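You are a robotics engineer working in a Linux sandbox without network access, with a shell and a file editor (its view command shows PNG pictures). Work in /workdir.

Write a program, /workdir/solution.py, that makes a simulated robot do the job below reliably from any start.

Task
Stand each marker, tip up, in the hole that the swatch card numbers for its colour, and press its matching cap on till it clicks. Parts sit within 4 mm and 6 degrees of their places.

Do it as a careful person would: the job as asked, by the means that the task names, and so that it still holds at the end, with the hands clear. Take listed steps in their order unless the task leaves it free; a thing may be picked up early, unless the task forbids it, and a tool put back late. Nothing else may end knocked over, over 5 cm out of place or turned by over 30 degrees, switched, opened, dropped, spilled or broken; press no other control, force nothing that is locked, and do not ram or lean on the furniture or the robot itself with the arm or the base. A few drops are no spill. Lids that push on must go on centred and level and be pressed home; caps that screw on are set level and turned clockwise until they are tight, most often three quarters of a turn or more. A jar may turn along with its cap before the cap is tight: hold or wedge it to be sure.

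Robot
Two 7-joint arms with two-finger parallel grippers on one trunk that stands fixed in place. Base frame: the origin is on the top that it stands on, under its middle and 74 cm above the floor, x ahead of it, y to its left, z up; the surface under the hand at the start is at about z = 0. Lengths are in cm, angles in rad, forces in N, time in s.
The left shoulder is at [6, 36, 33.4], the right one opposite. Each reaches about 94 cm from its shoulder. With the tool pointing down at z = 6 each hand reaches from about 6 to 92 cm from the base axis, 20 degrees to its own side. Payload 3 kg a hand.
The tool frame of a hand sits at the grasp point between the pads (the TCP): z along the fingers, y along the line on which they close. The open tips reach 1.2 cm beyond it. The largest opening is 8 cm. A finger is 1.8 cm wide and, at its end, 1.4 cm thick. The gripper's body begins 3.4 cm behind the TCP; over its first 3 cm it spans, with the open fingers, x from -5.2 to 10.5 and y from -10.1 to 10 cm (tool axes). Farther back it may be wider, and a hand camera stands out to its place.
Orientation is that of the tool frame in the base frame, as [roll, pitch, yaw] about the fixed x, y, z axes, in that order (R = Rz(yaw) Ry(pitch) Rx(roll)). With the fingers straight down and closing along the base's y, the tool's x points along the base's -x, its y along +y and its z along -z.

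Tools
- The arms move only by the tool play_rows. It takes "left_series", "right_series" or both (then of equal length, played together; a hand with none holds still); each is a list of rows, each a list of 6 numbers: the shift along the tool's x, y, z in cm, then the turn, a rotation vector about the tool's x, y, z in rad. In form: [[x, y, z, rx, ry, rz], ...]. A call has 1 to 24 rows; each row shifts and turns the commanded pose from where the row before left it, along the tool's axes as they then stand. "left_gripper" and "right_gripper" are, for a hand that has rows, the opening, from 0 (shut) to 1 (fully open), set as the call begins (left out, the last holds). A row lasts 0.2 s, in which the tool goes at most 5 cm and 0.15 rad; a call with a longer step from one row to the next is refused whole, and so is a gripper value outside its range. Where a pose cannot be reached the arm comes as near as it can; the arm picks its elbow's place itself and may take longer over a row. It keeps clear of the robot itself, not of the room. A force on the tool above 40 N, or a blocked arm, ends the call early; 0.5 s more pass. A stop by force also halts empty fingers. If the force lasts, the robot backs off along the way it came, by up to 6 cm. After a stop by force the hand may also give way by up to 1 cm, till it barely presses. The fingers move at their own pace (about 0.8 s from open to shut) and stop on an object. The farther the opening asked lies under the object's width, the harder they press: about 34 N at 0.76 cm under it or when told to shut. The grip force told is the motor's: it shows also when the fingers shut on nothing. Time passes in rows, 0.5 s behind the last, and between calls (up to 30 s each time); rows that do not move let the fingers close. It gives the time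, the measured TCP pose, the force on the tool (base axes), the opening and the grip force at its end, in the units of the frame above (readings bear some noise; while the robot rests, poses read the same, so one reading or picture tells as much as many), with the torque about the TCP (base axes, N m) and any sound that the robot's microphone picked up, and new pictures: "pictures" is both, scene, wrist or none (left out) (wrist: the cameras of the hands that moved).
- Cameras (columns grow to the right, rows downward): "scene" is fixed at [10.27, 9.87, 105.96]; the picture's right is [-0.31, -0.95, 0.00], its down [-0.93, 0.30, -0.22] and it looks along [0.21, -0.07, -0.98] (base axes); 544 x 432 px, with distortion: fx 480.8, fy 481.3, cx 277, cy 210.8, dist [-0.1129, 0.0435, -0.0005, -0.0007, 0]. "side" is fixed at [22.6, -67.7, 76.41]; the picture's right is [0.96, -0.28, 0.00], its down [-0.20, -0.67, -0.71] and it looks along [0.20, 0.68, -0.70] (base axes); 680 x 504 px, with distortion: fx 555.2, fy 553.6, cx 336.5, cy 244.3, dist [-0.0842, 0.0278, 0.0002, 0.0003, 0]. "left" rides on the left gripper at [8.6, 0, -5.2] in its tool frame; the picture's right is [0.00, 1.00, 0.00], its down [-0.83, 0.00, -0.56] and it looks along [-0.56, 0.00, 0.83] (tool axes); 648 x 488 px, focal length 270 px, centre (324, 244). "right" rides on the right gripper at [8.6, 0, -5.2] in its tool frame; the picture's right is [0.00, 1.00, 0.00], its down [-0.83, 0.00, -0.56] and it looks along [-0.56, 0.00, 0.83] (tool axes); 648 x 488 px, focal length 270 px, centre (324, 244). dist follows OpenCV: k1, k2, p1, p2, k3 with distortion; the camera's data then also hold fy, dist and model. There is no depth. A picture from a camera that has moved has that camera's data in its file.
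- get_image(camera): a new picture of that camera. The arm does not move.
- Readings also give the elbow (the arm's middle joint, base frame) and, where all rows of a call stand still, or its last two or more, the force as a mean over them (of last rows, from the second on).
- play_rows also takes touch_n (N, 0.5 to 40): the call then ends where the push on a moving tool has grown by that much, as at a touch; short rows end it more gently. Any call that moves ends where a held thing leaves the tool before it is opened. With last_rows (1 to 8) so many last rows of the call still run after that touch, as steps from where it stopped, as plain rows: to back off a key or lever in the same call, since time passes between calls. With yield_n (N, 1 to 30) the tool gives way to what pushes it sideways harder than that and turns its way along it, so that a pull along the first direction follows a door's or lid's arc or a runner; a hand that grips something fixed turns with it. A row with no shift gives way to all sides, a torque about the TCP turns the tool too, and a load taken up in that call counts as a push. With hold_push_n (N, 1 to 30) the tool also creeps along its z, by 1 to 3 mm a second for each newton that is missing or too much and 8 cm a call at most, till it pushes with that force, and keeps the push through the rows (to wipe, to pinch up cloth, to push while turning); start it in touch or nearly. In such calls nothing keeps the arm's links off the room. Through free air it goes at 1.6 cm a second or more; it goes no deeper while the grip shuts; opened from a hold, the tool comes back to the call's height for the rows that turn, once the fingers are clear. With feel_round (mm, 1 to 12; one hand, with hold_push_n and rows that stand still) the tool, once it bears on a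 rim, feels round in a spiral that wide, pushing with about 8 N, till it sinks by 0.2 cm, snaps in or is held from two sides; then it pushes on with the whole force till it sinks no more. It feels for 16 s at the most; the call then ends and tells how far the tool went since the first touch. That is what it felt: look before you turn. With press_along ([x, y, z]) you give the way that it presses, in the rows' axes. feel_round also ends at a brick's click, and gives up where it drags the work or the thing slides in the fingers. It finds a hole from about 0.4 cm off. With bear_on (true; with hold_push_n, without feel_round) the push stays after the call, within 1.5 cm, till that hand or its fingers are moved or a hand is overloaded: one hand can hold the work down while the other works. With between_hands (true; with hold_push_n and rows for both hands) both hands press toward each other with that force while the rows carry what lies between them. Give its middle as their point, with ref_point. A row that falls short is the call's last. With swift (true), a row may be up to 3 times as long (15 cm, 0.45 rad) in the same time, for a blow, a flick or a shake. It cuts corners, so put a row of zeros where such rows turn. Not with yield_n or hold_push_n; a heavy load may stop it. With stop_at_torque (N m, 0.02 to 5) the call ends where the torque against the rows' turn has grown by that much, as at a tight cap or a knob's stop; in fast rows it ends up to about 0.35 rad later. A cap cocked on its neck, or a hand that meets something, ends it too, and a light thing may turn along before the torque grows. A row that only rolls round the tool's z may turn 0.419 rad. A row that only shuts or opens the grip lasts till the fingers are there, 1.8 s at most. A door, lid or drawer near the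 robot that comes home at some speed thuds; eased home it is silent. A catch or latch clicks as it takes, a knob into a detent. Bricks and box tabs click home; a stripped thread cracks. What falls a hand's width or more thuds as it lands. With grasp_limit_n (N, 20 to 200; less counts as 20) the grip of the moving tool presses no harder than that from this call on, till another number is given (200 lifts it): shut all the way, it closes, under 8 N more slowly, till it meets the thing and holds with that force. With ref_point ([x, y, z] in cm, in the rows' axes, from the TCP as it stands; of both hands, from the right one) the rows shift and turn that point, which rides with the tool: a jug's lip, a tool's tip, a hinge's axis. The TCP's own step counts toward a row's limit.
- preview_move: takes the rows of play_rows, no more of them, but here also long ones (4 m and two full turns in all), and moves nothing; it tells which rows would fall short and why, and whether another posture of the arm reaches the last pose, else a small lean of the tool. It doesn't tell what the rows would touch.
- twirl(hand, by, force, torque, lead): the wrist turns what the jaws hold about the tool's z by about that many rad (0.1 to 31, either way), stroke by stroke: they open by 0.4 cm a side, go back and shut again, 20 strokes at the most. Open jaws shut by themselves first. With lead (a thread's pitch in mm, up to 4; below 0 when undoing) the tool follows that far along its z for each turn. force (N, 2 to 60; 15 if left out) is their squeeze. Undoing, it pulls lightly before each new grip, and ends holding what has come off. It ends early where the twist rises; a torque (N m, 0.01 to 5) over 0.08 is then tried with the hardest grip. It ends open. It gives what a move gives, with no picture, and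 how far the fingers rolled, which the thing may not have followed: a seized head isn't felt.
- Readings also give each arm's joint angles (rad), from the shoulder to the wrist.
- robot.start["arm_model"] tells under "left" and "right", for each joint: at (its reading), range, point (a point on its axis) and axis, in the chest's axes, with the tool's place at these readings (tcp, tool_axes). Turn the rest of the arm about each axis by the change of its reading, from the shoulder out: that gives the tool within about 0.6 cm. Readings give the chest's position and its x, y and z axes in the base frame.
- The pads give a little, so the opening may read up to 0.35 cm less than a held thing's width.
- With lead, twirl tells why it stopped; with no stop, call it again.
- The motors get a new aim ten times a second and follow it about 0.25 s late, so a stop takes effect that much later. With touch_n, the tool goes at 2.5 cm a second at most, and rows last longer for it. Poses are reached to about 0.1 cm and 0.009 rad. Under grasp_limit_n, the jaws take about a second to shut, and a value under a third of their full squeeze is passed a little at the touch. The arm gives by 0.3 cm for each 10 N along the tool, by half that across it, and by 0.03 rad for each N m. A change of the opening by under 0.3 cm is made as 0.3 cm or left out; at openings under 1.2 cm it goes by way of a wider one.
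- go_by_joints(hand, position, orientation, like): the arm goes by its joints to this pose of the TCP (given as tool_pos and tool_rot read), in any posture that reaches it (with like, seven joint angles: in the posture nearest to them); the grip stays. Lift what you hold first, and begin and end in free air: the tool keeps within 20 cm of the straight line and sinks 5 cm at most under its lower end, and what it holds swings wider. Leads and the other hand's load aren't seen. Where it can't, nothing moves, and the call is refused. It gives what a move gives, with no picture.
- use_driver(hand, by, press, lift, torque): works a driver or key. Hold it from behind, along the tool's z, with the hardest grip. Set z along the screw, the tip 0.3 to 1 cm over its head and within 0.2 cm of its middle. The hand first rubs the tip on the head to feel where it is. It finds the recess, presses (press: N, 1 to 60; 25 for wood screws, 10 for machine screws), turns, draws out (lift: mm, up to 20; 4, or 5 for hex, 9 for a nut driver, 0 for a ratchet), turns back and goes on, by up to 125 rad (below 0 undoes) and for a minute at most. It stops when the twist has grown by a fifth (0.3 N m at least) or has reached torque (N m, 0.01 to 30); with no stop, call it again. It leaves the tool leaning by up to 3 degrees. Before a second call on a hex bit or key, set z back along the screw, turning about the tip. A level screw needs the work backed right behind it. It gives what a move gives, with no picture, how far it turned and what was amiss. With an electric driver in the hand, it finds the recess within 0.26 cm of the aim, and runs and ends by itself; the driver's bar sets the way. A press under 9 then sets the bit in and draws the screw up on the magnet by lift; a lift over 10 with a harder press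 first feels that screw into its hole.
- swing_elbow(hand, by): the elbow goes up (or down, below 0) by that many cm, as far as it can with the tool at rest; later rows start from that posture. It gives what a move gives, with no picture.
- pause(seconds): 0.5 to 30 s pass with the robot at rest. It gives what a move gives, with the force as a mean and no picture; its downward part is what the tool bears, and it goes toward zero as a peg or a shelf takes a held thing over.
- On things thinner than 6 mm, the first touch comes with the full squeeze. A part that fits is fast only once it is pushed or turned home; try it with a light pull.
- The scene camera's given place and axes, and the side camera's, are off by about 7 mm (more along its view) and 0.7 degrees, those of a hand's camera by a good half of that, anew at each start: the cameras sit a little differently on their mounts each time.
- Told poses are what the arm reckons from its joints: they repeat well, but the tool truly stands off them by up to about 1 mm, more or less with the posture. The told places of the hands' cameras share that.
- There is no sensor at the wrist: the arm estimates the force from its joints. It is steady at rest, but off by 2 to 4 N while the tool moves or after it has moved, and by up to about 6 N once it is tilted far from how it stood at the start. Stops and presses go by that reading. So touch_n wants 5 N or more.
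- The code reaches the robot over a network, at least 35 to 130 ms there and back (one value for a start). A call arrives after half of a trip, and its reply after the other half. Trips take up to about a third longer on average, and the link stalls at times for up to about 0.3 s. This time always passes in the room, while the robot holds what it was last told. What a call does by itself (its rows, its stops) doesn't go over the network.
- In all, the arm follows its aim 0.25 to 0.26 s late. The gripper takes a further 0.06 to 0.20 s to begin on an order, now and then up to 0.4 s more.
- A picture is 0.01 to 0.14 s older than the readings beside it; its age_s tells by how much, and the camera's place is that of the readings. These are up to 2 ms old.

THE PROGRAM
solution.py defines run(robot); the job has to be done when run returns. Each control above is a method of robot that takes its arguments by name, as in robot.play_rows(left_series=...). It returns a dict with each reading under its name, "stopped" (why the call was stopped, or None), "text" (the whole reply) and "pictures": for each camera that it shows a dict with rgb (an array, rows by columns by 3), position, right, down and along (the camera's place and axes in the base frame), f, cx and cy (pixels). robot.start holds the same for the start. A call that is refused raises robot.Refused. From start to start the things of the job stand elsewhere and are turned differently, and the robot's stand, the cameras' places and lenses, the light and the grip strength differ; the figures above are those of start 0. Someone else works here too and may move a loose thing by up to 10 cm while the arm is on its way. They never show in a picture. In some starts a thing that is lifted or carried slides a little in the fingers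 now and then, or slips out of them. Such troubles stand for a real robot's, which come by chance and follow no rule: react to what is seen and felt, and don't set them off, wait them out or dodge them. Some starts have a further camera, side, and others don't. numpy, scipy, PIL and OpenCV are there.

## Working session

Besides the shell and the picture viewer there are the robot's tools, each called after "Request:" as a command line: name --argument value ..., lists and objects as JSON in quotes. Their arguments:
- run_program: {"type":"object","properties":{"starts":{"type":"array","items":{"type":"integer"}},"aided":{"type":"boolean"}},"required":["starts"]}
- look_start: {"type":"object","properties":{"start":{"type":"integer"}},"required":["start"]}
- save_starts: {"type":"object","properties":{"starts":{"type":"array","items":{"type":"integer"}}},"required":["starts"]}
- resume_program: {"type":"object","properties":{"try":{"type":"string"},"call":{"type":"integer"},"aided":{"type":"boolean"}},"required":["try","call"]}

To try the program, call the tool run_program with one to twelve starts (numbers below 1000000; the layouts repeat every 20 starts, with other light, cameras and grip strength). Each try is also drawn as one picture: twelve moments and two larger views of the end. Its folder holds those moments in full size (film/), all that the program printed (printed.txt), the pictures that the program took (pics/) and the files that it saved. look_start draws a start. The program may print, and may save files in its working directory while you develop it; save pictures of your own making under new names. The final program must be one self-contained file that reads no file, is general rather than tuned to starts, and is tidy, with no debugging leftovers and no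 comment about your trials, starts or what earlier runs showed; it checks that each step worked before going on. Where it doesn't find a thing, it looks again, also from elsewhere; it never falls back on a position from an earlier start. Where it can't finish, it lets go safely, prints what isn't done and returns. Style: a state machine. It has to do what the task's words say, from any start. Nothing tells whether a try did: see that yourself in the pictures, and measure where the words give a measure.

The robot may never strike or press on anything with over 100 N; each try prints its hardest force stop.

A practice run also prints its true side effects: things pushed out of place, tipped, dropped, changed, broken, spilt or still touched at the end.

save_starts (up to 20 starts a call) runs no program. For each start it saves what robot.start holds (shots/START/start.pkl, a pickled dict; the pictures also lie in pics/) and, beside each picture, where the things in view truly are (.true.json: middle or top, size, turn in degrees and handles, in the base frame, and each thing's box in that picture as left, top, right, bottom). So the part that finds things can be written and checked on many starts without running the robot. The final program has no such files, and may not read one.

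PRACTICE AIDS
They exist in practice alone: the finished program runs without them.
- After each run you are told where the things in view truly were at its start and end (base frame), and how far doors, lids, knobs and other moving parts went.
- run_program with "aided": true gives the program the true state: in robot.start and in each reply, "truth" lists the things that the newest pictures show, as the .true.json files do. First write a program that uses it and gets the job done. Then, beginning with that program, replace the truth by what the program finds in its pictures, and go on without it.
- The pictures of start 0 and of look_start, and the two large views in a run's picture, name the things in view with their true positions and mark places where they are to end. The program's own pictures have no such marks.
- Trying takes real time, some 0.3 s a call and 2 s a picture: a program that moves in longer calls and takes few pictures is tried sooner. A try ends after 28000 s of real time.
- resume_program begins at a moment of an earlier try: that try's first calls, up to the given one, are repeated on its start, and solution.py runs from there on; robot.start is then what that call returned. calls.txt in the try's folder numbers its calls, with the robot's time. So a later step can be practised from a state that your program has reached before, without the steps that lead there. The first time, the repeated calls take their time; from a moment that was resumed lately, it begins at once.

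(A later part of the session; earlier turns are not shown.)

```bash
cd /workdir; cat src/c_view.py src/d_parts.py
```

```text
# ---------------------------------------------------------------- pictures

def box_corners(low, high):
    return np.array(list(product(*zip(low, high))), float)


def finger_boxes(opening):
    """One finger as boxes (low and high corner) in the tool frame, from tip to root."""
    half = opening / 2
    return [((-0.9, half, -0.8), (0.9, half + 1.45, 1.2)),
            ((-0.95, half + 0.2, -1.6), (0.95, half + 2.1, -0.8)),
            ((-1.05, half + 0.6, -3.4), (1.05, half + 2.7, -1.6))]


def sample(image, uv):
    """The image, interpolated at these pixel places."""
    flat = np.asarray(uv, np.float32).reshape(-1, 2)
    rows = np.resize(flat, (len(flat) // 1024 + 1, 1024, 2))
    values = cv2.remap(image, rows, None, cv2.INTER_LINEAR, borderMode=cv2.BORDER_REPLICATE)
    return values.reshape(-1, *image.shape[2:])[:len(flat)].reshape(*uv.shape[:-1], *image.shape[2:])


def plane_grid(centre, half_u, half_v, cell, u=(1, 0, 0), v=(0, 1, 0)):
    """Points of a rectangle round centre; rows run along u, columns along v."""
    a = np.arange(-round(half_u / cell), round(half_u / cell) + 1) * cell
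    b = np.arange(-round(half_v / cell), round(half_v / cell) + 1) * cell
    return centre + a[:, None, None] * np.asarray(u) + b[None, :, None] * np.asarray(v)


def blobs(mask, least):
    """The pixel indices of each connected patch of the mask that has so many pixels."""
    count, labels, stats, _ = cv2.connectedComponentsWithStats(mask.astype(np.uint8))
    return [np.nonzero(labels == i) for i in range(1, count) if stats[i, cv2.CC_STAT_AREA] >= least]


def disc(radius):
    size = 2 * int(round(radius)) + 1
    return cv2.getStructuringElement(cv2.MORPH_ELLIPSE, (size, size))


class View:
    """A picture from a hand camera, with the place that it was taken from."""

    def __init__(self, arm):
        picture = arm.picture()
        self.arm = arm
        self.raw = cv2.GaussianBlur(np.asarray(picture["rgb"], np.float32), (0, 0), 0.6)
        self.told_eye = np.array(picture["position"], float)
        axes = np.column_stack([picture["right"], picture["down"], picture["along"]])
        self.told_rot = Rotation.from_matrix(axes).as_matrix()
        self.focal = picture["f"]
        self.middle = np.array([picture["cx"], picture["cy"]]) - 0.5
        self.tool_pos, self.tool_rot, self.opening = arm.pos, arm.rot, arm.width
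        self.calibrate()

    def place(self, mount):
        self.eye = self.told_eye + self.told_rot @ mount[:3]
        self.rot = self.told_rot @ Rotation.from_rotvec(mount[3:]).as_matrix()

    def calibrate(self):
        """Apply what is known of the camera by now."""
        self.place(self.arm.mount)
        self.rgb = self.raw * self.arm.gains.astype(np.float32)
        fingers = np.zeros(self.raw.shape[:2], np.uint8)
        for (low, high), side in product(finger_boxes(self.opening), (1, -1)):
            corners = self.tool_pos + (box_corners(low, high) * [1, side, 1]) @ self.tool_rot.T
            cv2.fillConvexPoly(fingers, cv2.convexHull(self.project(corners).astype(np.int32)), 1)
        fingers[-22:] = 1
        self.unblocked = 1 - cv2.dilate(fingers, disc(3)).astype(np.float32)
        self.unblocked[:2] = self.unblocked[:, :2] = self.unblocked[:, -2:] = 0

    def project(self, points):
        local = (points - self.eye) @ self.rot
        return self.middle + self.focal * local[..., :2] / np.maximum(local[..., 2:], 0.05)

    def rays(self, uv):
        flat = (uv - self.middle) / self.focal
        return unit(np.concatenate([flat, np.ones_like(flat[..., :1])], axis=-1) @ self.rot.T)

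    def at_height(self, uv, z):
        rays = self.rays(uv)
        return self.eye + rays * (z - self.eye[2]) / np.minimum(rays[..., 2:], -1e-3)

    def shows(self, points):
        """Which of these points are in the picture and not behind the fingers."""
        return sample(self.unblocked, self.project(points)) > 0.99

    def colours(self, points):
        return sample(self.rgb, self.project(points))

    def steepness(self, points):
        """The sine of the angle at which the camera looks down on these points."""
        return -unit(points - self.eye)[..., 2]


def hue_and_saturation(rgb):
    """Hue in degrees, and saturation from 0 to 1."""
    red, green, blue = np.moveaxis(rgb, -1, 0)
    hue = np.degrees(np.arctan2(np.sqrt(3) * (green - blue), 2 * red - green - blue)) % 360
    top = rgb.max(axis=-1)
    return hue, (top - rgb.min(axis=-1)) / (top + 4)


def hue_gap(a, b):
    return (a - b + 180) % 360 - 180


def ramp(value, low, high):
    return np.clip((value - low) / (high - low), 0, 1)


def wooden(rgb):
    hue, saturation = hue_and_saturation(rgb)
    return (np.abs(hue_gap(hue, 35)) < 9) & (saturation > 0.17)


# ---------------------------------------------------------------- the block's holes

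HOLE_COUNT = 8
HOLE_RADIUS = 0.72
HOLE_DEPTH = 3.65
BLOCK_HEIGHT = 4.25
MAT_THICKNESS = 1.1


def hole_response(view, grid, cell):
    """How much each point of a level grid looks like the middle of a dark hole in a light top."""
    red = view.colours(grid)[..., 0]
    radius = HOLE_RADIUS / cell
    core = cv2.dilate(red, disc(0.62 * radius))
    ring = disc(1.6 * radius).astype(np.float32)
    ring -= cv2.copyMakeBorder(disc(1.2 * radius), *[(len(ring) - len(disc(1.2 * radius))) // 2] * 4, cv2.BORDER_CONSTANT)
    rim = cv2.filter2D(red, -1, ring / ring.sum())
    return np.clip(1 - core / (rim + 1), 0, 1) * view.shows(grid)


def find_holes(view):
    """The holes' rough places, in an order of rows, from a view of the whole work place; or None."""
    cell, top = 0.1, BLOCK_HEIGHT + MAT_THICKNESS
    grid = plane_grid(np.array([view.eye[0] - 8, view.eye[1], top]), 26, 36, cell)
    response = cv2.GaussianBlur(hole_response(view, grid, cell), (0, 0), 1.5)
    hue, saturation = hue_and_saturation(view.colours(grid))
    warm = (np.abs(hue_gap(hue, 35)) < 20) & (saturation > 0.22)
    response *= cv2.blur(warm.astype(np.float32), (33, 33)) > 0.7
    peaks = (response == cv2.dilate(response, disc(2.5 / cell))) & (response > 0.15)
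    points, strength = grid[peaks], response[peaks]
    points = points[np.argsort(-strength)[:HOLE_COUNT + 3]]
    for middle in points:
        group = points[np.linalg.norm(points - middle, axis=1) < 12][:HOLE_COUNT]
        if len(group) < HOLE_COUNT:
            continue
        spread = group - group.mean(axis=0)
        along, across = np.linalg.svd(spread)[2][:2]
        rows = np.argsort(spread @ across).reshape(2, -1)
        if np.ptp((spread @ across)[rows], axis=1).max() < 0.8:
            return np.concatenate([group[row[np.argsort(spread[row] @ along)]] for row in rows])
    return None


def spot_holes(view, holes, reach=1.0):
    """Where the picture shows holes that are expected within reach of these places: {index: pixel}."""
    cell = 0.08
    seen = [i for i, hole in enumerate(holes)
            if view.steepness(hole) > 0.35 and view.shows(plane_grid(hole, 1, 1, 1)).all()]
    if not seen:
        return {}
    edge = int(1.3 / cell)
    grids = [plane_grid(holes[i], reach + 1.3, reach + 1.3, cell) for i in seen]
    total = sum(hole_response(view, grid, cell) for grid in grids)[edge:-edge, edge:-edge]
    best = np.unravel_index(cv2.GaussianBlur(total, (0, 0), 1.5).argmax(), total.shape)
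    spokes, radii = direction(np.arange(0, 360, 10.0)), np.arange(0.3, 1.15, 0.025)
    found = {}
    for i, grid in zip(seen, grids):
        centre = grid[best[0] + edge, best[1] + edge]
        for _ in range(3):
            red = view.colours(centre + spokes[:, None] * radii[:, None])[..., 0]
            rise = cv2.GaussianBlur(np.gradient(red, axis=1), (0, 0), sigmaX=2.0, sigmaY=0.1)
            rim, weights = radii[rise.argmax(axis=1)], np.ones(len(spokes))
            terms = np.column_stack([spokes[:, :2], weights])
            for _ in range(5):
                fit = np.linalg.lstsq(terms * weights[:, None], rim * weights, rcond=None)[0]
                misfit = np.abs(terms @ fit - rim)
                weights = 1 / (1 + (misfit / 0.05) ** 2)
            centre = centre + [fit[0], fit[1], 0]
        dark = np.median(red[:, :6]) < 0.75 * np.median(red[:, -6:])
        if dark and abs(fit[2] - HOLE_RADIUS) < 0.14 and np.quantile(misfit, 0.75) < 0.06:
            found[i] = view.project(centre)
    return found


def calibrate_cameras(views, holes):
    """Fit the cameras' mounts and the holes' places to all views. The holes, or None if they disagree."""
    arms = list(dict.fromkeys(view.arm for view in views))
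    likely = np.tile([0.5, 0.5, 0.8, 0.01, 0.01, 0.01], len(arms))

    def unpack(x):
        for arm, mount in zip(arms, x[:len(likely)].reshape(-1, 6)):
            arm.mount = mount
        for view in views:
            view.place(view.arm.mount)
        return np.column_stack([x[len(likely):-1].reshape(-1, 2), np.full(len(holes), x[-1])])

    def errors(x):
        points = unpack(x)
        misses = [view.project(points[list(spots)]) - list(spots.values())
                  for view, spots in zip(views, sightings) if spots]
        return np.concatenate([np.concatenate(misses).ravel(), 0.5 * x[:len(likely)] / likely])

    for reach in (1.2, 0.4):
        sightings = [spot_holes(view, holes, reach) for view in views]
        if any(sum(len(s) >= 4 for v, s in zip(views, sightings) if v.arm is arm) < 3 for arm in arms):
            return None
        start = np.concatenate([*(arm.mount for arm in arms), holes[:, :2].ravel(), holes[:1, 2]])
        fit = least_squares(errors, start, loss="soft_l1", x_scale="jac")
        holes = unpack(fit.x)
    return holes if np.median(np.abs(fit.fun)) < 0.8 else None


# ---------------------------------------------------------------- markers and caps in pictures

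class Colour(namedtuple("Colour", "hue saturation")):
    def match(self, rgb):
        """From 0 to 1: how well these pixels fit the colour, in light or shade."""
        hue, saturation = hue_and_saturation(rgb)
        near = np.exp(-(hue_gap(hue, self.hue) / 8.5) ** 4)
        return near * ramp(saturation, 0.4 * self.saturation, 0.68 * self.saturation)


def neutral(rgb):
    return 1 - ramp(hue_and_saturation(rgb)[1], 0.14, 0.28)


class Axis(namedtuple("Axis", "end way")):
    """Where a part is: the end that goes down (a marker's tail, a cap's mouth) and the way to its other end."""

    def at(self, station):
        return self.end + np.asarray(station)[..., None] * self.way

    def in_frame(self, pos, rot):
        return Axis((self.end - pos) @ rot, self.way @ rot)

    def from_frame(self, pos, rot):
        return Axis(pos + rot @ self.end, rot @ self.way)


# sides: (station, radius, kind of edge) along the outline.  rims: (station, radius, kind, +1 where it faces
# the far end).  skin, white, around: (station, sideways) of spots that show its colour, are white, are off it.
Shape = namedtuple("Shape", "name length radius profile sides rims skin white around anchor turn_step")
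PAINT, FACETS, WHITE, STEP = range(4)


def marker_shape():
    profile = np.array([(0, 0.5), (0.15, 0.6), (3.0, 0.6), (3.1, 0.66), (10.9, 0.66), (11.0, 0.49), (12.25, 0.49),
                        (13.1, 0.32), (13.15, 0.25), (14.3, 0.05)])
    stations = [*np.arange(0.4, 2.9, 0.3), *np.arange(3.5, 10.8, 0.6), *np.arange(11.3, 13.0, 0.3), 13.45, 13.75]
    sides = [(s, np.interp(s, *profile.T), FACETS if 3 < s < 11 else PAINT) for s in stations]
    rims = [(0.13, 0.58, PAINT, -1), (13.1, 0.29, STEP, 1)]
    skin = [*product((0.4, 1.0, 1.7, 2.4), (-0.35, 0, 0.35)), *product((11.3, 11.9, 12.4), (-0.2, 0.2)), (12.9, 0)]
    around = [*product((0.5, 2, 4, 7, 10), (-1.15, 1.15)), *product((13.2, 13.7), (-0.65, 0.65)),
              *product((-0.5, -0.9, 14.8), (-0.3, 0.3))]
    return Shape("marker", 14.3, 0.62, profile, np.array(sides), rims, np.array(skin), None, np.array(around), 1.5, 3.0)


def cap_shape():
    profile = np.array([(0, 0.7), (4.6, 0.7)])
    sides = [(s, 0.7, WHITE if s < 1.8 else PAINT) for s in (*np.arange(0.25, 1.6, 0.25), *np.arange(2.1, 4.4, 0.25))]
    rims = [(0.0, 0.69, WHITE, -1), (1.8, 0.7, PAINT, -1), (4.55, 0.66, PAINT, 1)]
    skin = [*product((2.2, 2.7, 3.2, 3.7, 4.2), (-0.4, 0, 0.4))]
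    white = [*product((0.4, 0.9, 1.4), (-0.35, 0, 0.35))]
    around = [*product((2.2, 3.2, 4.2), (-1.15, 1.15)), *product((5.15, 5.5), (-0.3, 0.3))]
    return Shape("cap", 4.6, 0.7, profile, np.array(sides), rims, np.array(skin), np.array(white), np.array(around), 3.2, 10.0)


MARKER, CAP = marker_shape(), cap_shape()


def likeness(view, shape, colour, ends, ways):
    """From 0 to 1 for each of these axes: how much the picture looks as if the part were there."""
    ends, ways = np.atleast_2d(ends), np.atleast_2d(ways)
    sideways = unit(np.cross(ways, view.eye - ends))

    def look(spots):
        points = ends[:, None] + spots[:, :1] * ways[:, None] + spots[:, 1:] * sideways[:, None]
        uv = view.project(points)
        return sample(view.rgb, uv), sample(view.unblocked, uv)

    def mean(values, seen, unseen):
        return ((values * seen).sum(axis=1) + 0.2 * unseen * (1 - seen).sum(axis=1)) / (0.8 * seen + 0.2).sum(axis=1)

    skin, skin_seen = look(shape.skin)
    around, around_seen = look(shape.around)
    score = mean(colour.match(skin), skin_seen, 0) * (1 - mean(colour.match(around), around_seen, 0.3)) ** 2
    if shape.white is not None:
        white, white_seen = look(shape.white)
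        shade = np.median(skin.min(axis=-1), axis=1)[:, None] + 15
        bright = ramp(white.mean(axis=-1), shade, 1.35 * np.maximum(shade, np.median(around.mean(axis=-1), axis=1)[:, None]))
        score *= 0.1 + 0.9 * mean(neutral(white) * (0.4 + 0.6 * bright), white_seen, 0)
    return score


def search_picture(view, shape, colour, grid):
    """The best guess at a lying part whose coloured end is at one of these points: (likeness, axis)."""
    seeds = grid[(colour.match(view.colours(grid)) > 0.5) & view.shows(grid)]
    if not len(seeds):
        return 0.0, None
    seeds = seeds[::1 + len(seeds) // 400]
    ways = np.tile(direction(np.arange(0, 360, shape.turn_step)), (len(seeds), 1))
    ends = np.repeat(seeds, len(ways) // len(seeds), axis=0) - shape.anchor * ways
    scores = likeness(view, shape, colour, ends, ways)
    best = scores.argmax()
    return scores[best], Axis(ends[best], ways[best])


def outline(view, shape, axis):
    """The edges that a part shows: stations, offsets from its axis, kinds and outward normals in the picture."""
    to_eye = view.eye - axis.end
    eye_station = to_eye @ axis.way
    facing = to_eye - eye_station * axis.way
    distance, facing = max(np.linalg.norm(facing), 1.0), unit(facing)
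    beside = np.cross(axis.way, facing)
    edges = []
    for (station, radius, kind), side in product(shape.sides, (1, -1)):
        lean = radius / distance
        offset = radius * (lean * facing + side * np.sqrt(1 - lean ** 2) * beside)
        edges.append((station, offset, kind, axis.way, side * beside))
    for (station, radius, kind, faces), angle in product(shape.rims, np.radians([-45, -22, 0, 22, 45])):
        open_end = min(station, shape.length - station) < 0.2 and (eye_station - station) * faces > 0
        front = -facing if open_end else facing
        offset = radius * (np.cos(angle) * front + np.sin(angle) * beside)
        edges.append((station, offset, kind, np.cos(angle) * beside - np.sin(angle) * front, faces * axis.way))
    stations, offsets, kinds, tangents, outwards = map(np.array, zip(*edges))
    points = axis.at(stations) + offsets
    uv = view.project(points)
    normals = unit(view.project(points + 0.01 * tangents) - uv)[:, ::-1] * [1, -1]
    normals *= np.sign(((view.project(points + 0.01 * outwards) - uv) * normals).sum(axis=1))[:, None]
    seen = view.shows(points)
    return stations[seen], offsets[seen], kinds[seen], normals[seen]


def trace_edges(view, colour, uv, normals, kinds, reach):
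    """Look along each normal for the edge that belongs there: its place and a weight from 0 to 1."""
    steps = np.arange(-reach - 4, reach + 4.1, 0.5)
    line = uv[:, None] + steps[:, None] * normals[:, None]
    along = normals[:, None, ::-1] * [1, -1]
    rgb = sum(sample(view.rgb, line + k * along) for k in (-1.2, 0, 1.2)) / 3
    tone = np.sqrt(rgb + 4)
    change = np.linalg.norm(tone[:, 2:] - tone[:, :-2], axis=-1)[:, 7:-7]
    own = np.where((kinds == WHITE)[:, None], neutral(rgb), colour.match(rgb))
    own = cv2.blur(own.astype(np.float32), (5, 1))
    inside, outside = own[:, 3:-13], own[:, 13:-3]
    gate = np.where((kinds >= WHITE)[:, None], inside, np.maximum(inside - outside, 0))
    score = change * gate * np.exp(-0.5 * (steps[8:-8] / (reach + 1)) ** 2)
    rows, best = np.arange(len(uv)), score[:, 1:-1].argmax(axis=1) + 1
    for _ in range(2):
        best = np.clip(best + np.argmax([change[rows, best + k] for k in (-1, 0, 1)], axis=0) - 1, 1, change.shape[1] - 2)
    before, peak, after = (change[rows, best + k] for k in (-1, 0, 1))
    fine = np.clip(0.5 * (after - before) / np.maximum(2 * peak - before - after, 1e-3), -0.5, 0.5)
    return uv + (steps[8:-8][best] + 0.5 * fine)[:, None] * normals, ramp(score.max(axis=1), 0.1, 0.6)


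def fit_outline(views, shape, colour, axis, beliefs, doubt):
    """Fit a part's outline to the views, from a guess that is within doubt cm.

    A belief (station, way, value, tolerance) says where a point of its axis lies along some way.
    Gives the axis and the share of the outline that the pictures bear out.
    """
    support = 0.0
    for share in (1.0, 0.6, 0.3, 0.12, 0.0, 0.0):
        traces = []
        for view in views:
            stations, offsets, kinds, normals = outline(view, shape, axis)
            if len(stations) < 6:
                continue
            scale = view.focal / np.linalg.norm(axis.at(shape.length / 2) - view.eye)
            uv = view.project(axis.at(stations) + offsets)
            found, weights = trace_edges(view, colour, uv, normals, kinds, np.ceil(2 + share * doubt * scale))
            traces.append((view, stations, offsets, kinds, normals, found, weights, scale))
        if not traces:
            return axis, 0.0
        start = axis
        swings = np.linalg.svd(start.way[None])[2][1:]

        def moved(x):
            return Axis(start.end + x[:3], unit(start.way + x[3:5] @ swings / shape.length))

        def errors(x):
            # Each view may sit a little off, and its edges and the barrel's facets look a little wide or narrow.
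            trial, misses, doubts = moved(x), [], [x[:5] / 20]
            for trace, (du, dv, wide, facets) in zip(traces, x[5:].reshape(-1, 4)):
                view, stations, offsets, kinds, normals, found, _, scale = trace
                uv = view.project(trial.at(stations) + offsets) + [du, dv]
                misses.append(((uv - found) * normals).sum(axis=1) + wide * (kinds != STEP) + facets * (kinds == FACETS))
                slack = 0.04 * scale if len(traces) > 1 else 0.01
                doubts.append([du / slack, dv / slack, wide / 0.35, facets / (0.05 * scale)])
            doubts.append([(trial.at(s) @ way - value) / tolerance for s, way, value, tolerance in beliefs])
            return np.concatenate(misses), np.concatenate(doubts)

        x = np.zeros(5 + 4 * len(traces))
        strength = np.concatenate([trace[6] for trace in traces])
        misses, doubts = errors(x)
        slopes = np.array([np.concatenate(errors(x + d)) for d in 1e-3 * np.eye(len(x))]).T
        slopes = (slopes - np.r_[misses, doubts][:, None]) / 1e-3
        for spread in np.geomspace(1 + 1.5 * share * doubt * traces[0][7], 0.8, 8):
            weights = np.r_[np.sqrt(strength) / (1 + (misses / spread) ** 2) / 0.9, np.ones(len(doubts))]
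            x -= np.linalg.lstsq(slopes * weights[:, None], np.r_[misses, doubts] * weights, rcond=None)[0]
            misses, doubts = errors(x)
        axis = moved(x)
        support = float(np.mean(np.minimum(2 * strength, 1) * (np.abs(misses) < 1.3)))
    return axis, support
```

```bash
cd /workdir; cat src/e_scene.py src/f_plan.py
```

```text
# ---------------------------------------------------------------- the swatch card

Card = namedtuple("Card", "colours holes middle right up half_width half_height")


def balance_colours(views, holes):
    """Set each camera's gains so that the mat beyond the block looks grey."""
    mat = plane_grid(holes.mean(axis=0) + [12, 0, -BLOCK_HEIGHT], 4, 12, 0.4).reshape(-1, 3)
    for arm in dict.fromkeys(view.arm for view in views):
        seen = [sample(view.raw, view.project(mat[view.shows(mat)])) for view in views if view.arm is arm]
        shares = np.concatenate(seen) + 1
        arm.gains = 1 / np.median(shares / shares.mean(axis=1, keepdims=True), axis=0)
    for view in views:
        view.calibrate()


def spot_swatches(view):
    """The solid squares of colour in a picture: (colour, middle pixel), or None unless there is one a hole."""
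    hue, saturation = hue_and_saturation(view.rgb)
    vivid = (saturation > 0.33) & ~(wooden(view.rgb) & (saturation < 0.6)) & (view.unblocked > 0)
    swatches = []
    for rows, columns in blobs(cv2.morphologyEx(vivid.astype(np.uint8), cv2.MORPH_OPEN, np.ones((19, 19))), 600):
        pixels = np.column_stack([columns, rows]).astype(np.float32)
        sides = cv2.minAreaRect(pixels)[1]
        if len(pixels) > 0.8 * np.prod(sides) and max(sides) < 1.6 * min(sides):
            colour = hue_and_saturation(np.median(view.rgb[rows, columns], axis=0))
            swatches.append((Colour(*map(float, colour)), pixels.mean(axis=0)))
    return swatches if len(swatches) == HOLE_COUNT else None


def meeting_point(eyes, rays):
    across = np.eye(3) - rays[:, :, None] * rays[:, None, :]
    return np.linalg.solve(across.sum(axis=0), np.einsum("nij,nj->i", across, eyes))


def glyph(view, middle, down, right, half_height, half_width):
    """The tallest dark figure in an upright window, scaled to a set size and contrast; or None."""
    grid = plane_grid(middle, half_height, half_width, half_height / 40, down, right)
    if not view.shows(grid).all():
        return None
    light = view.colours(grid).max(axis=-1)
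    paper, ink = np.quantile(light, [0.7, 0.03])
    dark = ramp(light, paper, ink)
    figures = blobs(dark > 0.5, 60)
    if ink > 0.75 * paper or not figures:
        return None
    rows, columns = max(figures, key=lambda figure: np.ptp(figure[0]))
    scale = 32 / (np.ptp(rows) + 1)
    column = (columns.min() + columns.max()) / 2
    figure = np.zeros(dark.shape, np.uint8)
    figure[rows, columns] = 1
    warp = np.array([[scale, 0, 16 - scale * column], [0, scale, 4 - scale * rows.min()]])
    patch = cv2.warpAffine(dark * cv2.dilate(figure, disc(2)), warp, (32, 40))
    patch = cv2.GaussianBlur(patch, (0, 0), 1.0).ravel()
    return unit(patch - patch.mean())


def hole_glyphs(views, holes):
    """The number written beside each hole, on the side that it is read from; or None."""
    along = unit(holes[HOLE_COUNT // 2 - 1] - holes[0])
    down = np.cross(along, UP) * np.sign(np.cross(along, UP) @ -holes[0])
    glyphs = []
    for hole in holes:
        middle = hole + 1.95 * down
        sharpest = sorted(views, key=lambda view: np.linalg.norm(view.eye - hole) / view.steepness(hole))[:4]
        seen = [glyph(view, middle, down, np.cross(UP, down), 1.1, 0.9) for view in sharpest]
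        seen = [g for g in seen if g is not None]
        if not seen:
            return None
        glyphs.append(unit(np.mean(seen, axis=0)))
    return np.array(glyphs)


def read_card(card_views, views, holes):
    """Each swatch's colour and the hole that bears the same number, and where the card stands; or None."""
    sightings = [(view, spot_swatches(view)) for view in card_views]
    sightings = [(view, swatches) for view, swatches in sightings if swatches]
    numbers = hole_glyphs(views, holes)
    if len(sightings) < 2 or numbers is None:
        return None
    colours, middles = [], []
    for colour, _ in sightings[0][1]:
        same = [min(swatches, key=lambda s: abs(hue_gap(s[0].hue, colour.hue))) for _, swatches in sightings]
        rays = np.array([view.rays(pixel) for (view, _), (_, pixel) in zip(sightings, same)])
        middles.append(meeting_point(np.array([view.eye for view, _ in sightings]), rays))
        colours.append(Colour(colour.hue + np.mean([hue_gap(c.hue, colour.hue) for c, _ in same]),
                              np.mean([c.saturation for c, _ in same])))
    middles = np.array(middles)
    middle = middles.mean(axis=0)
    normal = np.linalg.svd(middles - middle)[2][2]
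    normal *= np.sign(normal @ (card_views[0].eye - middle))
    right = unit(np.cross(UP, normal))
    up = np.cross(normal, right)
    gaps = np.linalg.norm(middles[:, None] - middles, axis=-1)
    pitch = gaps[gaps > 0].min()
    fit = np.zeros((HOLE_COUNT, HOLE_COUNT))
    for (view, _), (i, swatch) in product(sightings, enumerate(middles)):
        number = glyph(view, swatch - 0.42 * pitch * right, -up, right, 0.32 * pitch, 0.16 * pitch)
        if number is not None:
            fit[i] += numbers @ number / len(sightings)
    swatch_order, hole_order = linear_sum_assignment(-fit)
    if np.abs((middles - middle) @ normal).max() > 1 or fit[swatch_order, hole_order].min() < 0.4:
        return None
    return Card(colours, hole_order, middle - 0.15 * pitch * right, right, up,
                np.abs((middles - middle) @ right).max() + 0.65 * pitch, np.abs((middles - middle) @ up).max() + pitch)


def on_card(card, view, points):
    """Which of these points the view sees against the card, or would see behind it."""
    normal, rays = np.cross(card.right, card.up), points - view.eye
    reach = ((card.middle - view.eye) @ normal) / np.minimum(rays @ normal, -1e-6)
    hits = view.eye + rays * reach[..., None] - card.middle
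    return (np.abs(hits @ card.right) < card.half_width) & (np.abs(hits @ card.up) < card.half_height) & (
        hits[..., 2] + card.middle[2] > 0)


# ---------------------------------------------------------------- the work place

PEG_HEIGHT = 1.3
RAIL_HEIGHT = 0.8
CLUTTER_HEIGHT = 6.0
ROOM_BESIDE_MAT = 27.0


def agreed(views, grid, is_so, is_not):
    """The points of a grid where some view finds colours that pass is_so, and none finds any that pass is_not."""
    some, none = np.zeros(grid.shape[:-1], bool), np.ones(grid.shape[:-1], bool)
    for view in views:
        seen, rgb = view.shows(grid) & (view.steepness(grid) > 0.55), view.colours(grid)
        some |= seen & is_so(rgb)
        none &= ~(seen & is_not(rgb))
    return (some & none).astype(np.uint8)


def columns(tops, floor, spacing):
    """Points that fill the space from these tops down to the floor."""
    levels = np.arange(0, tops[:, 2].max(initial=0) - floor, spacing)
    points = (tops[:, None] - levels[:, None] * UP).reshape(-1, 3)
    return points[points[:, 2] > floor]


class Workplace:
    """What stays where it is: table, mat, block, rails, pegs, card and whatever lies beside the mat."""

    def __init__(self, views, holes, card):
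        self.holes, self.card = holes, card
        self.middle = holes.mean(axis=0)
        self.mat_z = self.middle[2] - BLOCK_HEIGHT
        self.table_z = self.mat_z - MAT_THICKNESS
        along = unit(holes[HOLE_COUNT // 2 - 1] - holes[0])
        along *= np.sign(along[1])
        self.axes = np.array([np.cross(along, UP), along])
        self.mat = self.find_mat(views)
        self.block = self.find_block(views)
        self.points = np.zeros((0, 3))

    def level(self, z, cell):
        """A level grid over the whole work place."""
        return plane_grid(np.array([*(self.middle + 4 * self.axes[0])[:2], z]), 28, 58, cell, *self.axes)

    def rectangle(self, grid, mask):
        """The bounds, along the block's axes, of the patch that lies most about the block."""
        near = np.linalg.norm((grid - self.middle)[..., :2], axis=-1) < 14
        patch = max(blobs(mask, 1), key=lambda blob: near[blob].sum())
        return np.quantile(grid[patch] @ self.axes.T, [0.002, 0.998], axis=0)

    def find_mat(self, views):
        grid = self.level(self.mat_z, 0.25)
        votes = sum(view.shows(grid) * ~on_card(self.card, view, grid) * view.steepness(grid).clip(0) ** 4
                    * (neutral(view.colours(grid)) - 0.5) for view in views)
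        return self.rectangle(grid, cv2.morphologyEx((votes > 0).astype(np.uint8), cv2.MORPH_OPEN, disc(4)))

    def find_block(self, views):
        grid = self.level(self.middle[2], 0.2)
        wood = agreed(views, grid, wooden, lambda rgb: neutral(rgb) > 0.5) * (self.beyond(self.mat, grid) < -1.5)
        wood = cv2.morphologyEx(wood, cv2.MORPH_CLOSE, disc(2))
        return self.rectangle(grid, cv2.morphologyEx(wood, cv2.MORPH_OPEN, disc(4))) + [[-0.15], [0.15]]

    def beyond(self, bounds, points):
        """How far these points are outside a rectangle; below 0 inside."""
        spread = points @ self.axes.T
        return np.maximum(bounds[0] - spread, spread - bounds[1]).max(axis=-1)

    def floor(self, points):
        return np.where(self.beyond(self.mat, points) < 0, self.mat_z, self.table_z)

    def walls(self, points):
        """How far these points keep from where walls may be: behind the card and well beside the mat."""
        behind = (self.card.middle + self.card.half_height * self.card.up) @ self.axes[0] + 1.0
        return -self.beyond([[-np.inf, self.mat[0, 1] - ROOM_BESIDE_MAT], [behind, self.mat[1, 1] + ROOM_BESIDE_MAT]], points)

    def edge(self, bounds, z, spacing):
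        (x0, y0), (x1, y1) = bounds
        corners = np.array([(x0, y0), (x0, y1), (x1, y1), (x1, y0), (x0, y0)]) @ self.axes + z * UP
        return np.concatenate([np.linspace(a, b, int(np.linalg.norm(b - a) / spacing)) for a, b in zip(corners, corners[1:])])

    def map_fixtures(self, views, lying):
        """Gather points on all that a hand could run into, apart from the parts, whose points are given."""
        coarse = self.level(self.middle[2], 1.0)
        card = plane_grid(self.card.middle, self.card.half_height, self.card.half_width, 0.8, self.card.up, self.card.right)
        card = card.reshape(-1, 3) + 0.4 * np.cross(self.card.right, self.card.up)
        self.points = np.concatenate([
            self.edge(self.mat, self.mat_z - 0.1, 0.5), coarse[self.beyond(self.block, coarse) < 0],
            columns(self.edge(self.block, self.middle[2], 0.5), self.mat_z, 0.7), card[card[:, 2] > self.table_z],
            self.woodwork(views, lying), self.clutter(views)])

    def woodwork(self, views, lying):
        """The rails and pegs on the mat."""
        cell = 0.15
        grid = self.level(self.mat_z + 0.7, cell)
        wood = agreed(views, grid, wooden, lambda rgb: neutral(rgb) > 0.8)
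        wood &= (self.beyond(self.mat, grid) < -1.5) & (self.beyond(self.block, grid) > 0.2)
        covered = np.zeros_like(wood)
        cells = np.round((lying - grid[0, 0]) @ self.axes.T / cell).astype(int)
        covered[tuple(np.clip(cells, 0, np.array(wood.shape) - 1).T)] = 1
        wood &= 1 - cv2.dilate(covered, disc(2))
        wood = cv2.morphologyEx(wood, cv2.MORPH_OPEN, np.ones((2, 2)))
        wood = cv2.dilate(cv2.morphologyEx(wood, cv2.MORPH_CLOSE, np.ones((1, int(3.4 / cell) | 1))), disc(1))
        points = [np.zeros((0, 3))]
        for rows, cols in blobs(wood, 1):
            if max(np.ptp(rows), np.ptp(cols)) * cell < 1.6:
                ring = grid[rows, cols].mean(axis=0) + 0.42 * direction(np.arange(0, 360, 45.0))
                points.append(columns(ring + (PEG_HEIGHT - 0.7) * UP, self.mat_z, 0.45))
            else:
                keep = cols % 3 == 0
                points.append(grid[rows[keep], cols[keep]] + (RAIL_HEIGHT - 0.7) * UP)
        return np.concatenate(points)

    def clutter(self, views):
        """A mound over whatever covers the table beside the mat."""
        grid = self.level(self.table_z + 1.5, 0.5)
        other = agreed(views, grid, lambda rgb: ~wooden(rgb), wooden)
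        other = cv2.morphologyEx(other, cv2.MORPH_CLOSE, disc(2)) * (self.beyond(self.mat, grid) > 1.5)
        other &= ~on_card(self.card, views[0], grid)
        other = cv2.dilate(cv2.morphologyEx(other, cv2.MORPH_OPEN, disc(3)), disc(1))
        rise = np.minimum(0.5 * cv2.distanceTransform(other, cv2.DIST_L2, 3), CLUTTER_HEIGHT - 1.5)
        return (grid + rise[..., None] * UP)[::2, ::2][other[::2, ::2] > 0]


# ---------------------------------------------------------------- planning

# Half of the hand as boxes in the tool frame: body, plug, camera, its stalk, wrist and its bulge.
HAND_BOXES = [((-2.15, 0, -10.5), (2.15, 10.5, -3.25)), ((-5.4, 0, -8.3), (-2, 2.1, -4.2)),
              ((7.0, 0, -8.6), (11.1, 1.6, -4.6)), ((2, 0, -10.2), (8.2, 0.8, -6.8)),
              ((-4.8, 0, -28), (4.8, 4.8, -10.8)), ((-3.4, 0, -16.7), (3.4, 10, -11.3))]
PLENTY = 3.0                # clearance beyond which more is no better
COMFORTABLE = 0.55
TIGHTEST = 0.12
HOVER = 6.5                 # above a grasp, for the last look
JOINT_LEEWAY = np.array([0.2, 0.2, 0.2, 0.09, 0.3, 0.2, 0.3])
RELEASE_GAP = 0.45          # between each finger and a part that has been let go
CAP_SEAT = 10.8             # the station on a marker that its cap's mouth comes down to
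REACH_ACROSS = 22.0         # how far an arm works beyond the middle of the block

# grip: where the part will be in the tool frame.  width: what the shut fingers should read.
Grasp = namedtuple("Grasp", "arm pose opening grip width")


class Part:
    """A marker or a cap, and what is known of it."""

    def __init__(self, shape, colour, hole, marker=None):
        self.shape, self.colour, self.hole, self.marker = shape, colour, hole, marker
        self.axis = None
        self.sure = False       # seen from two sides since it last moved
        self.home = False       # standing in its hole, or pressed on its marker
        self.judged = None      # the axis for which can_wait was worked out
        self.can_wait = True
        self.tries = 0
        self.failures = []      # (grasp, distance): grasps like it within that distance are not tried again

    def failed_with(self, grasp):
        return any(grasp.arm is old.arm and np.linalg.norm(grasp.pose.pos - old.pose.pos) < distance
                   and abs(grasp.pose.az - old.pose.az) < 8 and abs(grasp.pose.tilt - old.pose.tilt) < 10
                   for old, distance in self.failures)

    def points(self, axis=None):
        """Points on its surface."""
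        axis = axis or self.axis
        stations = np.linspace(0, self.shape.length, int(self.shape.length / 0.45) + 1)
        ring = direction(np.arange(0, 360, 45.0))[:, :2] @ np.linalg.svd(axis.way[None])[2][1:]
        radii = np.interp(stations, *self.shape.profile.T)
        return (axis.at(stations)[:, None] + radii[:, None, None] * ring).reshape(-1, 3)


def box_gap(local, boxes):
    """The least distance from points in the tool frame to boxes that stand for both of its halves."""
    x, y, z = local[:, 0], np.abs(local[:, 1]), local[:, 2]
< truncated lines 291-304 >
...x in fingers + HAND_BOXES])
    return fingers, np.concatenate([half, half * [1, -1, 1]])


def line_gap(points, start, end):
    span = end - start
    shares = np.clip((points - start) @ span / (span @ span), 0, 1)
    return np.linalg.norm(points - start - shares[:, None] * span, axis=1).min()


def finger_reach(lean):
    """How far the fingertips reach below the TCP when they lean by this much."""
    return 1.2 * np.cos(np.radians(lean)) + 0.9 * abs(np.sin(np.radians(lean)))


def grasp_across(part, axis, station, lean, bite, gap, skew=0.0, side=-1):
    """Fingers on either side of a lying part, bite cm below its axis; the camera is towards its end on this side."""
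    toward = side * axis.way
    above = axis.at(station) + (finger_reach(lean) - bite) * unit(UP - axis.way[2] * axis.way)
    pose = Pose(above, heading_of(toward), lean + np.degrees(np.arcsin(toward[2])))
    width = 2 * part.shape.radius
    opening = 1.4 / np.cos(np.radians(skew)) + 2 * abs(np.tan(np.radians(skew))) + 2 * gap
    return Grasp(None, pose._replace(az=pose.az + skew), opening, axis.in_frame(pose.pos, pose.rot), width)


def grasp_by_ends(part, axis, lean, shift, gap, side):
    """Fingers on the two ends of a lying cap, shift cm off its axis."""
    az = heading_of(axis.way) + 90 * side
    pose = Pose(axis.at(CAP.length / 2) + (finger_reach(lean) - 0.55) * UP + shift * direction(az), az, lean)
    return Grasp(None, pose, CAP.length + 2 * gap, axis.in_frame(pose.pos, pose.rot), CAP.length)


def choices(make, **options):
    """(cost, thing) for each mix of the options, cheapest first. An option maps its values to their costs."""
    mixes = sorted(product(*(option.items() for option in options.values())), key=lambda mix: sum(c for _, c in mix))
    for mix in mixes:
        yield sum(cost for _, cost in mix), make(**{name: value for name, (value, _) in zip(options, mix)})


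def working_grasps(part, axis):
    """Grasps from which the hand can swing the part upright, with the camera looking at its lower end."""
    if part.shape is MARKER:
        return choices(partial(grasp_across, part, axis), lean={40: 0, 45: 0.1, 33: 0.15, 26: 0.4},
                       station={10.4: 0, 10.9: 0.05, 9.4: 0.2, 8.3: 0.3, 7.2: 0.4},
                       bite={0.9: 0, 0.7: 0.1, 0.48: 0.3}, gap={0.7: 0, 0.4: 0.25})
    return choices(partial(grasp_across, part, axis), lean={38: 0, 32: 0.08, 45: 0.12, 25: 0.3},
                   station={3.3: 0, 3.7: 0.05, 2.8: 0.15}, bite={0.55: 0, 0.42: 0.25}, gap={0.55: 0, 0.3: 0.25},
                   skew={0: 0, -10: 0.35, 10: 0.35})


def moving_grasps(part, axis):
    """Grasps that will do to lay a part down elsewhere."""
    length, leans, sides = part.shape.length, {0: 0, -15: 0.05, 15: 0.05, 30: 0.15, -25: 0.15, 42: 0.3}, {-1: 0, 1: 0}
    across = choices(partial(grasp_across, part, axis), lean=leans, side=sides, bite={0.53: 0, 0.38: 0.3},
                     station={0.5 * length: 0, 0.25 * length: 0.15, 0.75 * length: 0.15}, gap={0.55: 0, 0.3: 0.25},
                     skew={0: 0, -18: 0.3, 18: 0.3, -35: 0.6, 35: 0.6})
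    if part.shape is MARKER or abs(axis.way[2]) > 0.12:
        return across
    by_ends = choices(partial(grasp_by_ends, part, axis), lean=leans, side=sides,
                      shift={0: 0.2, -0.45: 0.45, 0.45: 0.45}, gap={0.6: 0, 0.3: 0.25})
    return merge(across, by_ends, key=lambda choice: choice[0])


def cheapest(candidates, room, accept, least=TIGHTEST):
    """What accept makes of the best candidate that it takes; tight room counts as a cost."""
    waiting = []
    for count, (cost, thing) in enumerate(chain(candidates, [(np.inf, None)])):
        while waiting and waiting[0][0] <= cost:
            result = accept(heappop(waiting)[2])
            if result is not None:
                return result
        gap = room(thing) if thing is not None else 0.0
        if gap >= least:
            heappush(waiting, (cost + 2.5 * max(COMFORTABLE - gap, 0), count, thing))
    return None


def upright_pose(grip, end, az):
    """The pose that holds a part upright with its lower end there."""
    tilt = np.degrees(np.arctan2(grip.way[0], -grip.way[2]))
    return Pose(end - tool_frame(az, tilt) @ grip.end, az, tilt)


def lying_pose(grip, axis):
    """The pose that lays a held part along this level axis."""
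    crosswise = abs(grip.way[1]) < 0.7
    tilt = np.degrees(np.arctan(grip.way[2] / grip.way[0])) if crosswise else 0.0
    az = heading_of(axis.way) - heading_of(tool_frame(0, tilt) @ grip.way)
    return Pose(axis.end - tool_frame(az, tilt) @ grip.end, az, tilt)


class Planner:
    """Finds grasps, places and ways that keep clear of the work place and the parts."""

    def __init__(self, place, arms, parts):
        self.place, self.arms, self.parts = place, arms, parts
        for arm in arms:
            arm.elbow_limit = max(arm.elbow_limit, (arm.side * place.mat[:, 1]).max() + ROOM_BESIDE_MAT - 9)

    def seat(self, part):
        """Where a part belongs."""
        foot = self.place.holes[part.hole] - HOLE_DEPTH * UP
        return Axis(foot + (CAP_SEAT * UP if part.shape is CAP else 0), UP)

    def depth(self, part):
        """0 for the row of holes near the robot, 1 for the far one."""
        return int((self.place.holes[part.hole] - self.place.middle) @ self.place.axes[0] > 0)

    def turn(self, part):
        """When a part is due: the near row's markers, their caps, the far row's markers, their caps."""
        return 2 * self.depth(part) + (part.shape is CAP)

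    def obstacles(self, *without, turn=0):
        """Points on everything but these parts, as it is now or will be by a later turn."""
        clouds = [self.place.points]
        for part in self.parts:
            axis = self.seat(part) if self.turn(part) < turn and not part.home else part.axis
            if axis is not None and part not in without:
                clouds.append(part.points(axis))
        return np.concatenate(clouds)

    def room(self, pose, opening, cloud, held=None):
        """The least clearance of the hand, and of what it holds (the ends of its axis, in the tool frame)."""
        rot = pose.rot
        fingers, corners = hand_model(round(opening, 1))
        corners = pose.pos + corners @ rot.T
        height = (corners[:, 2] - self.place.floor(corners)).min()
        if height < 0.1 or self.place.walls(corners).min() < 0:
            return 0.0
        local = (cloud - pose.pos) @ rot
        local = local[(np.abs(local[:, 1]) < 14) & (np.abs(local[:, 0] - 3) < 12)] if held is None else local
        gap = min(box_gap(local, fingers + HAND_BOXES), height + 0.45)
        return gap if held is None else min(gap, line_gap(local, *held) - 0.7)

    def reach(self, arm, pose, cloud):
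        """The pose as this arm takes it, or None where it can't or its wrist has no room."""
        pose = arm.wound(pose)
        joints = arm.posture(pose) if arm.side * (self.place.middle[1] - pose.pos[1]) < REACH_ACROSS else None
        if joints is None or (arm.leeway(joints) < JOINT_LEEWAY).any():
            return None
        points = arm.forward(joints)[2]
        clear = min(line_gap(cloud, points[3], points[5]), line_gap(cloud, points[5], points[6]),
                    self.place.walls(points[5:]).min())
        return pose if clear > 7 else None

    def nearest_arms(self, point):
        return sorted(self.arms, key=lambda arm: arm.side * (self.place.middle[1] - point[1]))

    def find_grasp(self, part, axis, candidates, cloud, usable, least=TIGHTEST):
        """The best of these grasps that an arm can reach and for which usable(grasp) holds."""
        own = part.points(axis)
        cloud = cloud[np.linalg.norm(cloud - axis.end, axis=1) < 42]
        reachable, heights = {}, (0, HOVER, 16) if least > TIGHTEST else (0, HOVER)

        def room(grasp):
            gap = self.room(grasp.pose, grasp.opening, cloud)
            return gap and min(gap, box_gap((own - grasp.pose.pos) @ grasp.pose.rot, HAND_BOXES))

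        def accept(grasp):
            for arm in self.nearest_arms(axis.end):
                key = arm, round(grasp.pose.az), round(grasp.pose.tilt)
                if key not in reachable:
                    reachable[key] = all(self.reach(arm, grasp.pose.raised(z), cloud) for z in heights)
                taken = grasp._replace(arm=arm, pose=arm.wound(grasp.pose))
                if reachable[key] and not part.failed_with(taken) and usable(taken):
                    return taken
            return None

        return cheapest(candidates, room, accept, least)

    def seating(self, part, arm, grip, cloud):
        """The pose in which this arm holds the part where it belongs, or None."""
        end, opening = self.seat(part).end, 2 * (part.shape.radius + RELEASE_GAP)
        turns = {0: 0, -15: 0.1, 15: 0.1, -30: 0.2, 30: 0.2, -50: 0.4, 50: 0.4, -90: 0.8, 90: 0.8, 180: 1.0}
        return cheapest(choices(lambda az: upright_pose(grip, end, az), az=turns),
                        lambda pose: self.room(pose, opening, cloud),
                        lambda pose: self.reach(arm, pose.raised(7), cloud) and self.reach(arm, pose, cloud), 0.25)

    def working_grasp(self, part, axis=None, turn=0, least=TIGHTEST):
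        """A grasp from which the part can go straight to where it belongs, or None."""
        axis = axis or part.axis
        at_seat = self.obstacles(part, part.marker, turn=turn)
        at_seat = at_seat[np.linalg.norm(at_seat - self.place.middle, axis=1) < 36]
        seatable = {}

        def usable(grasp):
            key = grasp.arm, *np.round(grasp.grip.end, 1)
            if key not in seatable:
                seatable[key] = self.seating(part, grasp.arm, grasp.grip, at_seat) is not None
            return seatable[key]

        return self.find_grasp(part, axis, working_grasps(part, axis), self.obstacles(part, turn=turn), usable, least)

    def moving_grasp(self, part, turn=0, least=TIGHTEST):
        """A grasp with which the part can be laid down in a better place, or None."""
        spots = {}

        def usable(grasp):
            key = grasp.arm, *np.round(grasp.grip.way, 1)
            if key not in spots and len(spots) < 6:
                spots[key] = self.lay_by(part, grasp.arm, grasp.grip, grasp.width, turn)
            return spots.get(key) is not None

        return self.find_grasp(part, part.axis, moving_grasps(part, part.axis), self.obstacles(part, turn=turn), usable, least)

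    def can_wait(self, cap):
        """Whether there will still be room to take this cap when its turn comes."""
        turn = self.turn(cap)
        if cap.judged is None or np.linalg.norm(cap.judged.end - cap.axis.end) > 0.4:
            cap.judged = cap.axis
            cap.can_wait = bool(self.working_grasp(cap, turn=turn, least=0.4) or self.moving_grasp(cap, turn, 0.45))
        return cap.can_wait

    def lay_by(self, part, arm, grip, width, turn=0):
        """The pose that lays the held part on a free spot of the mat where it is easy to take, or None."""
        place, shape = self.place, part.shape
        now, due = self.obstacles(part, turn=turn), self.obstacles(part, turn=self.turn(part))
        things = cKDTree(now[place.beyond(place.mat, now) < -0.3, :2])
        grid = place.level(place.mat_z + shape.radius, 1.2).reshape(-1, 3)
        off = (grid - place.middle) @ place.axes.T
        spots = []
        for heading, cost in {0: 0, 45: 1, -45: 1, 90: 1.5, -90: 1.5}.items():
            way = direction(heading)
            line = grid[:, None] + np.linspace(-0.5, 0.5, 7)[:, None] * shape.length * way
            on_mat = np.nonzero(place.beyond(place.mat, line).max(axis=1) < -1)[0]
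            space = things.query(line[on_mat, :, :2])[0].min(axis=1) - shape.radius
            costs = cost + np.abs(off[on_mat, 0] - 12) / 5 + np.abs(grid[on_mat, 1] - part.axis.end[1]) / 30
            spots += [(c + max(3 - s, 0), Axis(ends[0], way)) for c, s, ends in zip(costs, space, line[on_mat]) if s > 1.3]
        tried = 0
        for _, axis in sorted(spots, key=lambda spot: spot[0]):
            pose, usual = lying_pose(grip, axis), next(working_grasps(part, axis))[1]
            if (self.room(usual.pose.raised(0.4), usual.opening, due) < 0.7
                    or self.room(pose, width + 0.15 + 2 * RELEASE_GAP, now) < 0.5
                    or not all(self.reach(arm, pose.raised(z), now) for z in (0, 16))):
                continue
            if self.working_grasp(part, axis, self.turn(part), 0.45):
                return arm.wound(pose)
            tried += 1
            if tried > 8:
                break
        return None

    def viewpoints(self, target, distance=24.0):
        """(arm, pose) for views of target from several sides."""
        cloud = self.obstacles()
        for az, tilt in ((145, 8), (215, 8), (180, 32), (180, -8), (90, 15), (270, 15), (120, -8), (240, -8)):
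            for arm, farther in product(self.nearest_arms(target), (0, 8)):
                pose = viewing_pose(target, az, tilt, distance + farther, 8)
                pose = self.room(pose, FULL_OPENING, cloud) > 2 and self.reach(arm, pose, cloud)
                if pose:
                    yield arm, pose
                    break

    def route(self, arm, goal, cloud, held, opening):
        """Corners of a way up, across and down to goal, with the way across as low as is safe; or None.

        Close to its shoulder the arm cannot rise straight, so the way may also slant outwards.
        """
        start, outwards = arm.pose, self.place.axes[0]
        joints = arm.posture(start)

        def steps(corners):
            return [pose for a, b in zip(corners, corners[1:]) for pose in a.line_to(b, 2.5, 0.15)]

        def clear(corners, least):
            return all(self.room(pose, opening, cloud, held) > least for pose in steps(corners))

        for slants, detour in product(((0, 0), (10, 0), (0, 10), (10, 10)), (None, 13, 19)):
            attempts = 0
            for z in max(start.pos[2], goal.pos[2]) + np.arange(0, 32, 4):
                first, last = (pose.at_height(z).shifted(slant * outwards) for pose, slant in zip((start, goal), slants))
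                across = [first, last]
                if detour:
                    via = first.towards(last, 0.5)
                    short = max((self.place.middle - via.pos) @ outwards + detour, 0)
                    across.insert(1, via.shifted(short * outwards)._replace(tilt=0.0))
                slanted = [leg for leg, slant in zip(([start, first], [last, goal]), slants) if slant]
                if clear(across, 2.0) and all(clear(leg, 0.8) for leg in slanted):
                    poses = steps([start, *across, goal])
                    if len(arm.track(arm.joints if joints is None else joints, poses, True)) == len(poses):
                        return across
                    attempts += 1
                    if attempts == 3:
                        break
        return None
```

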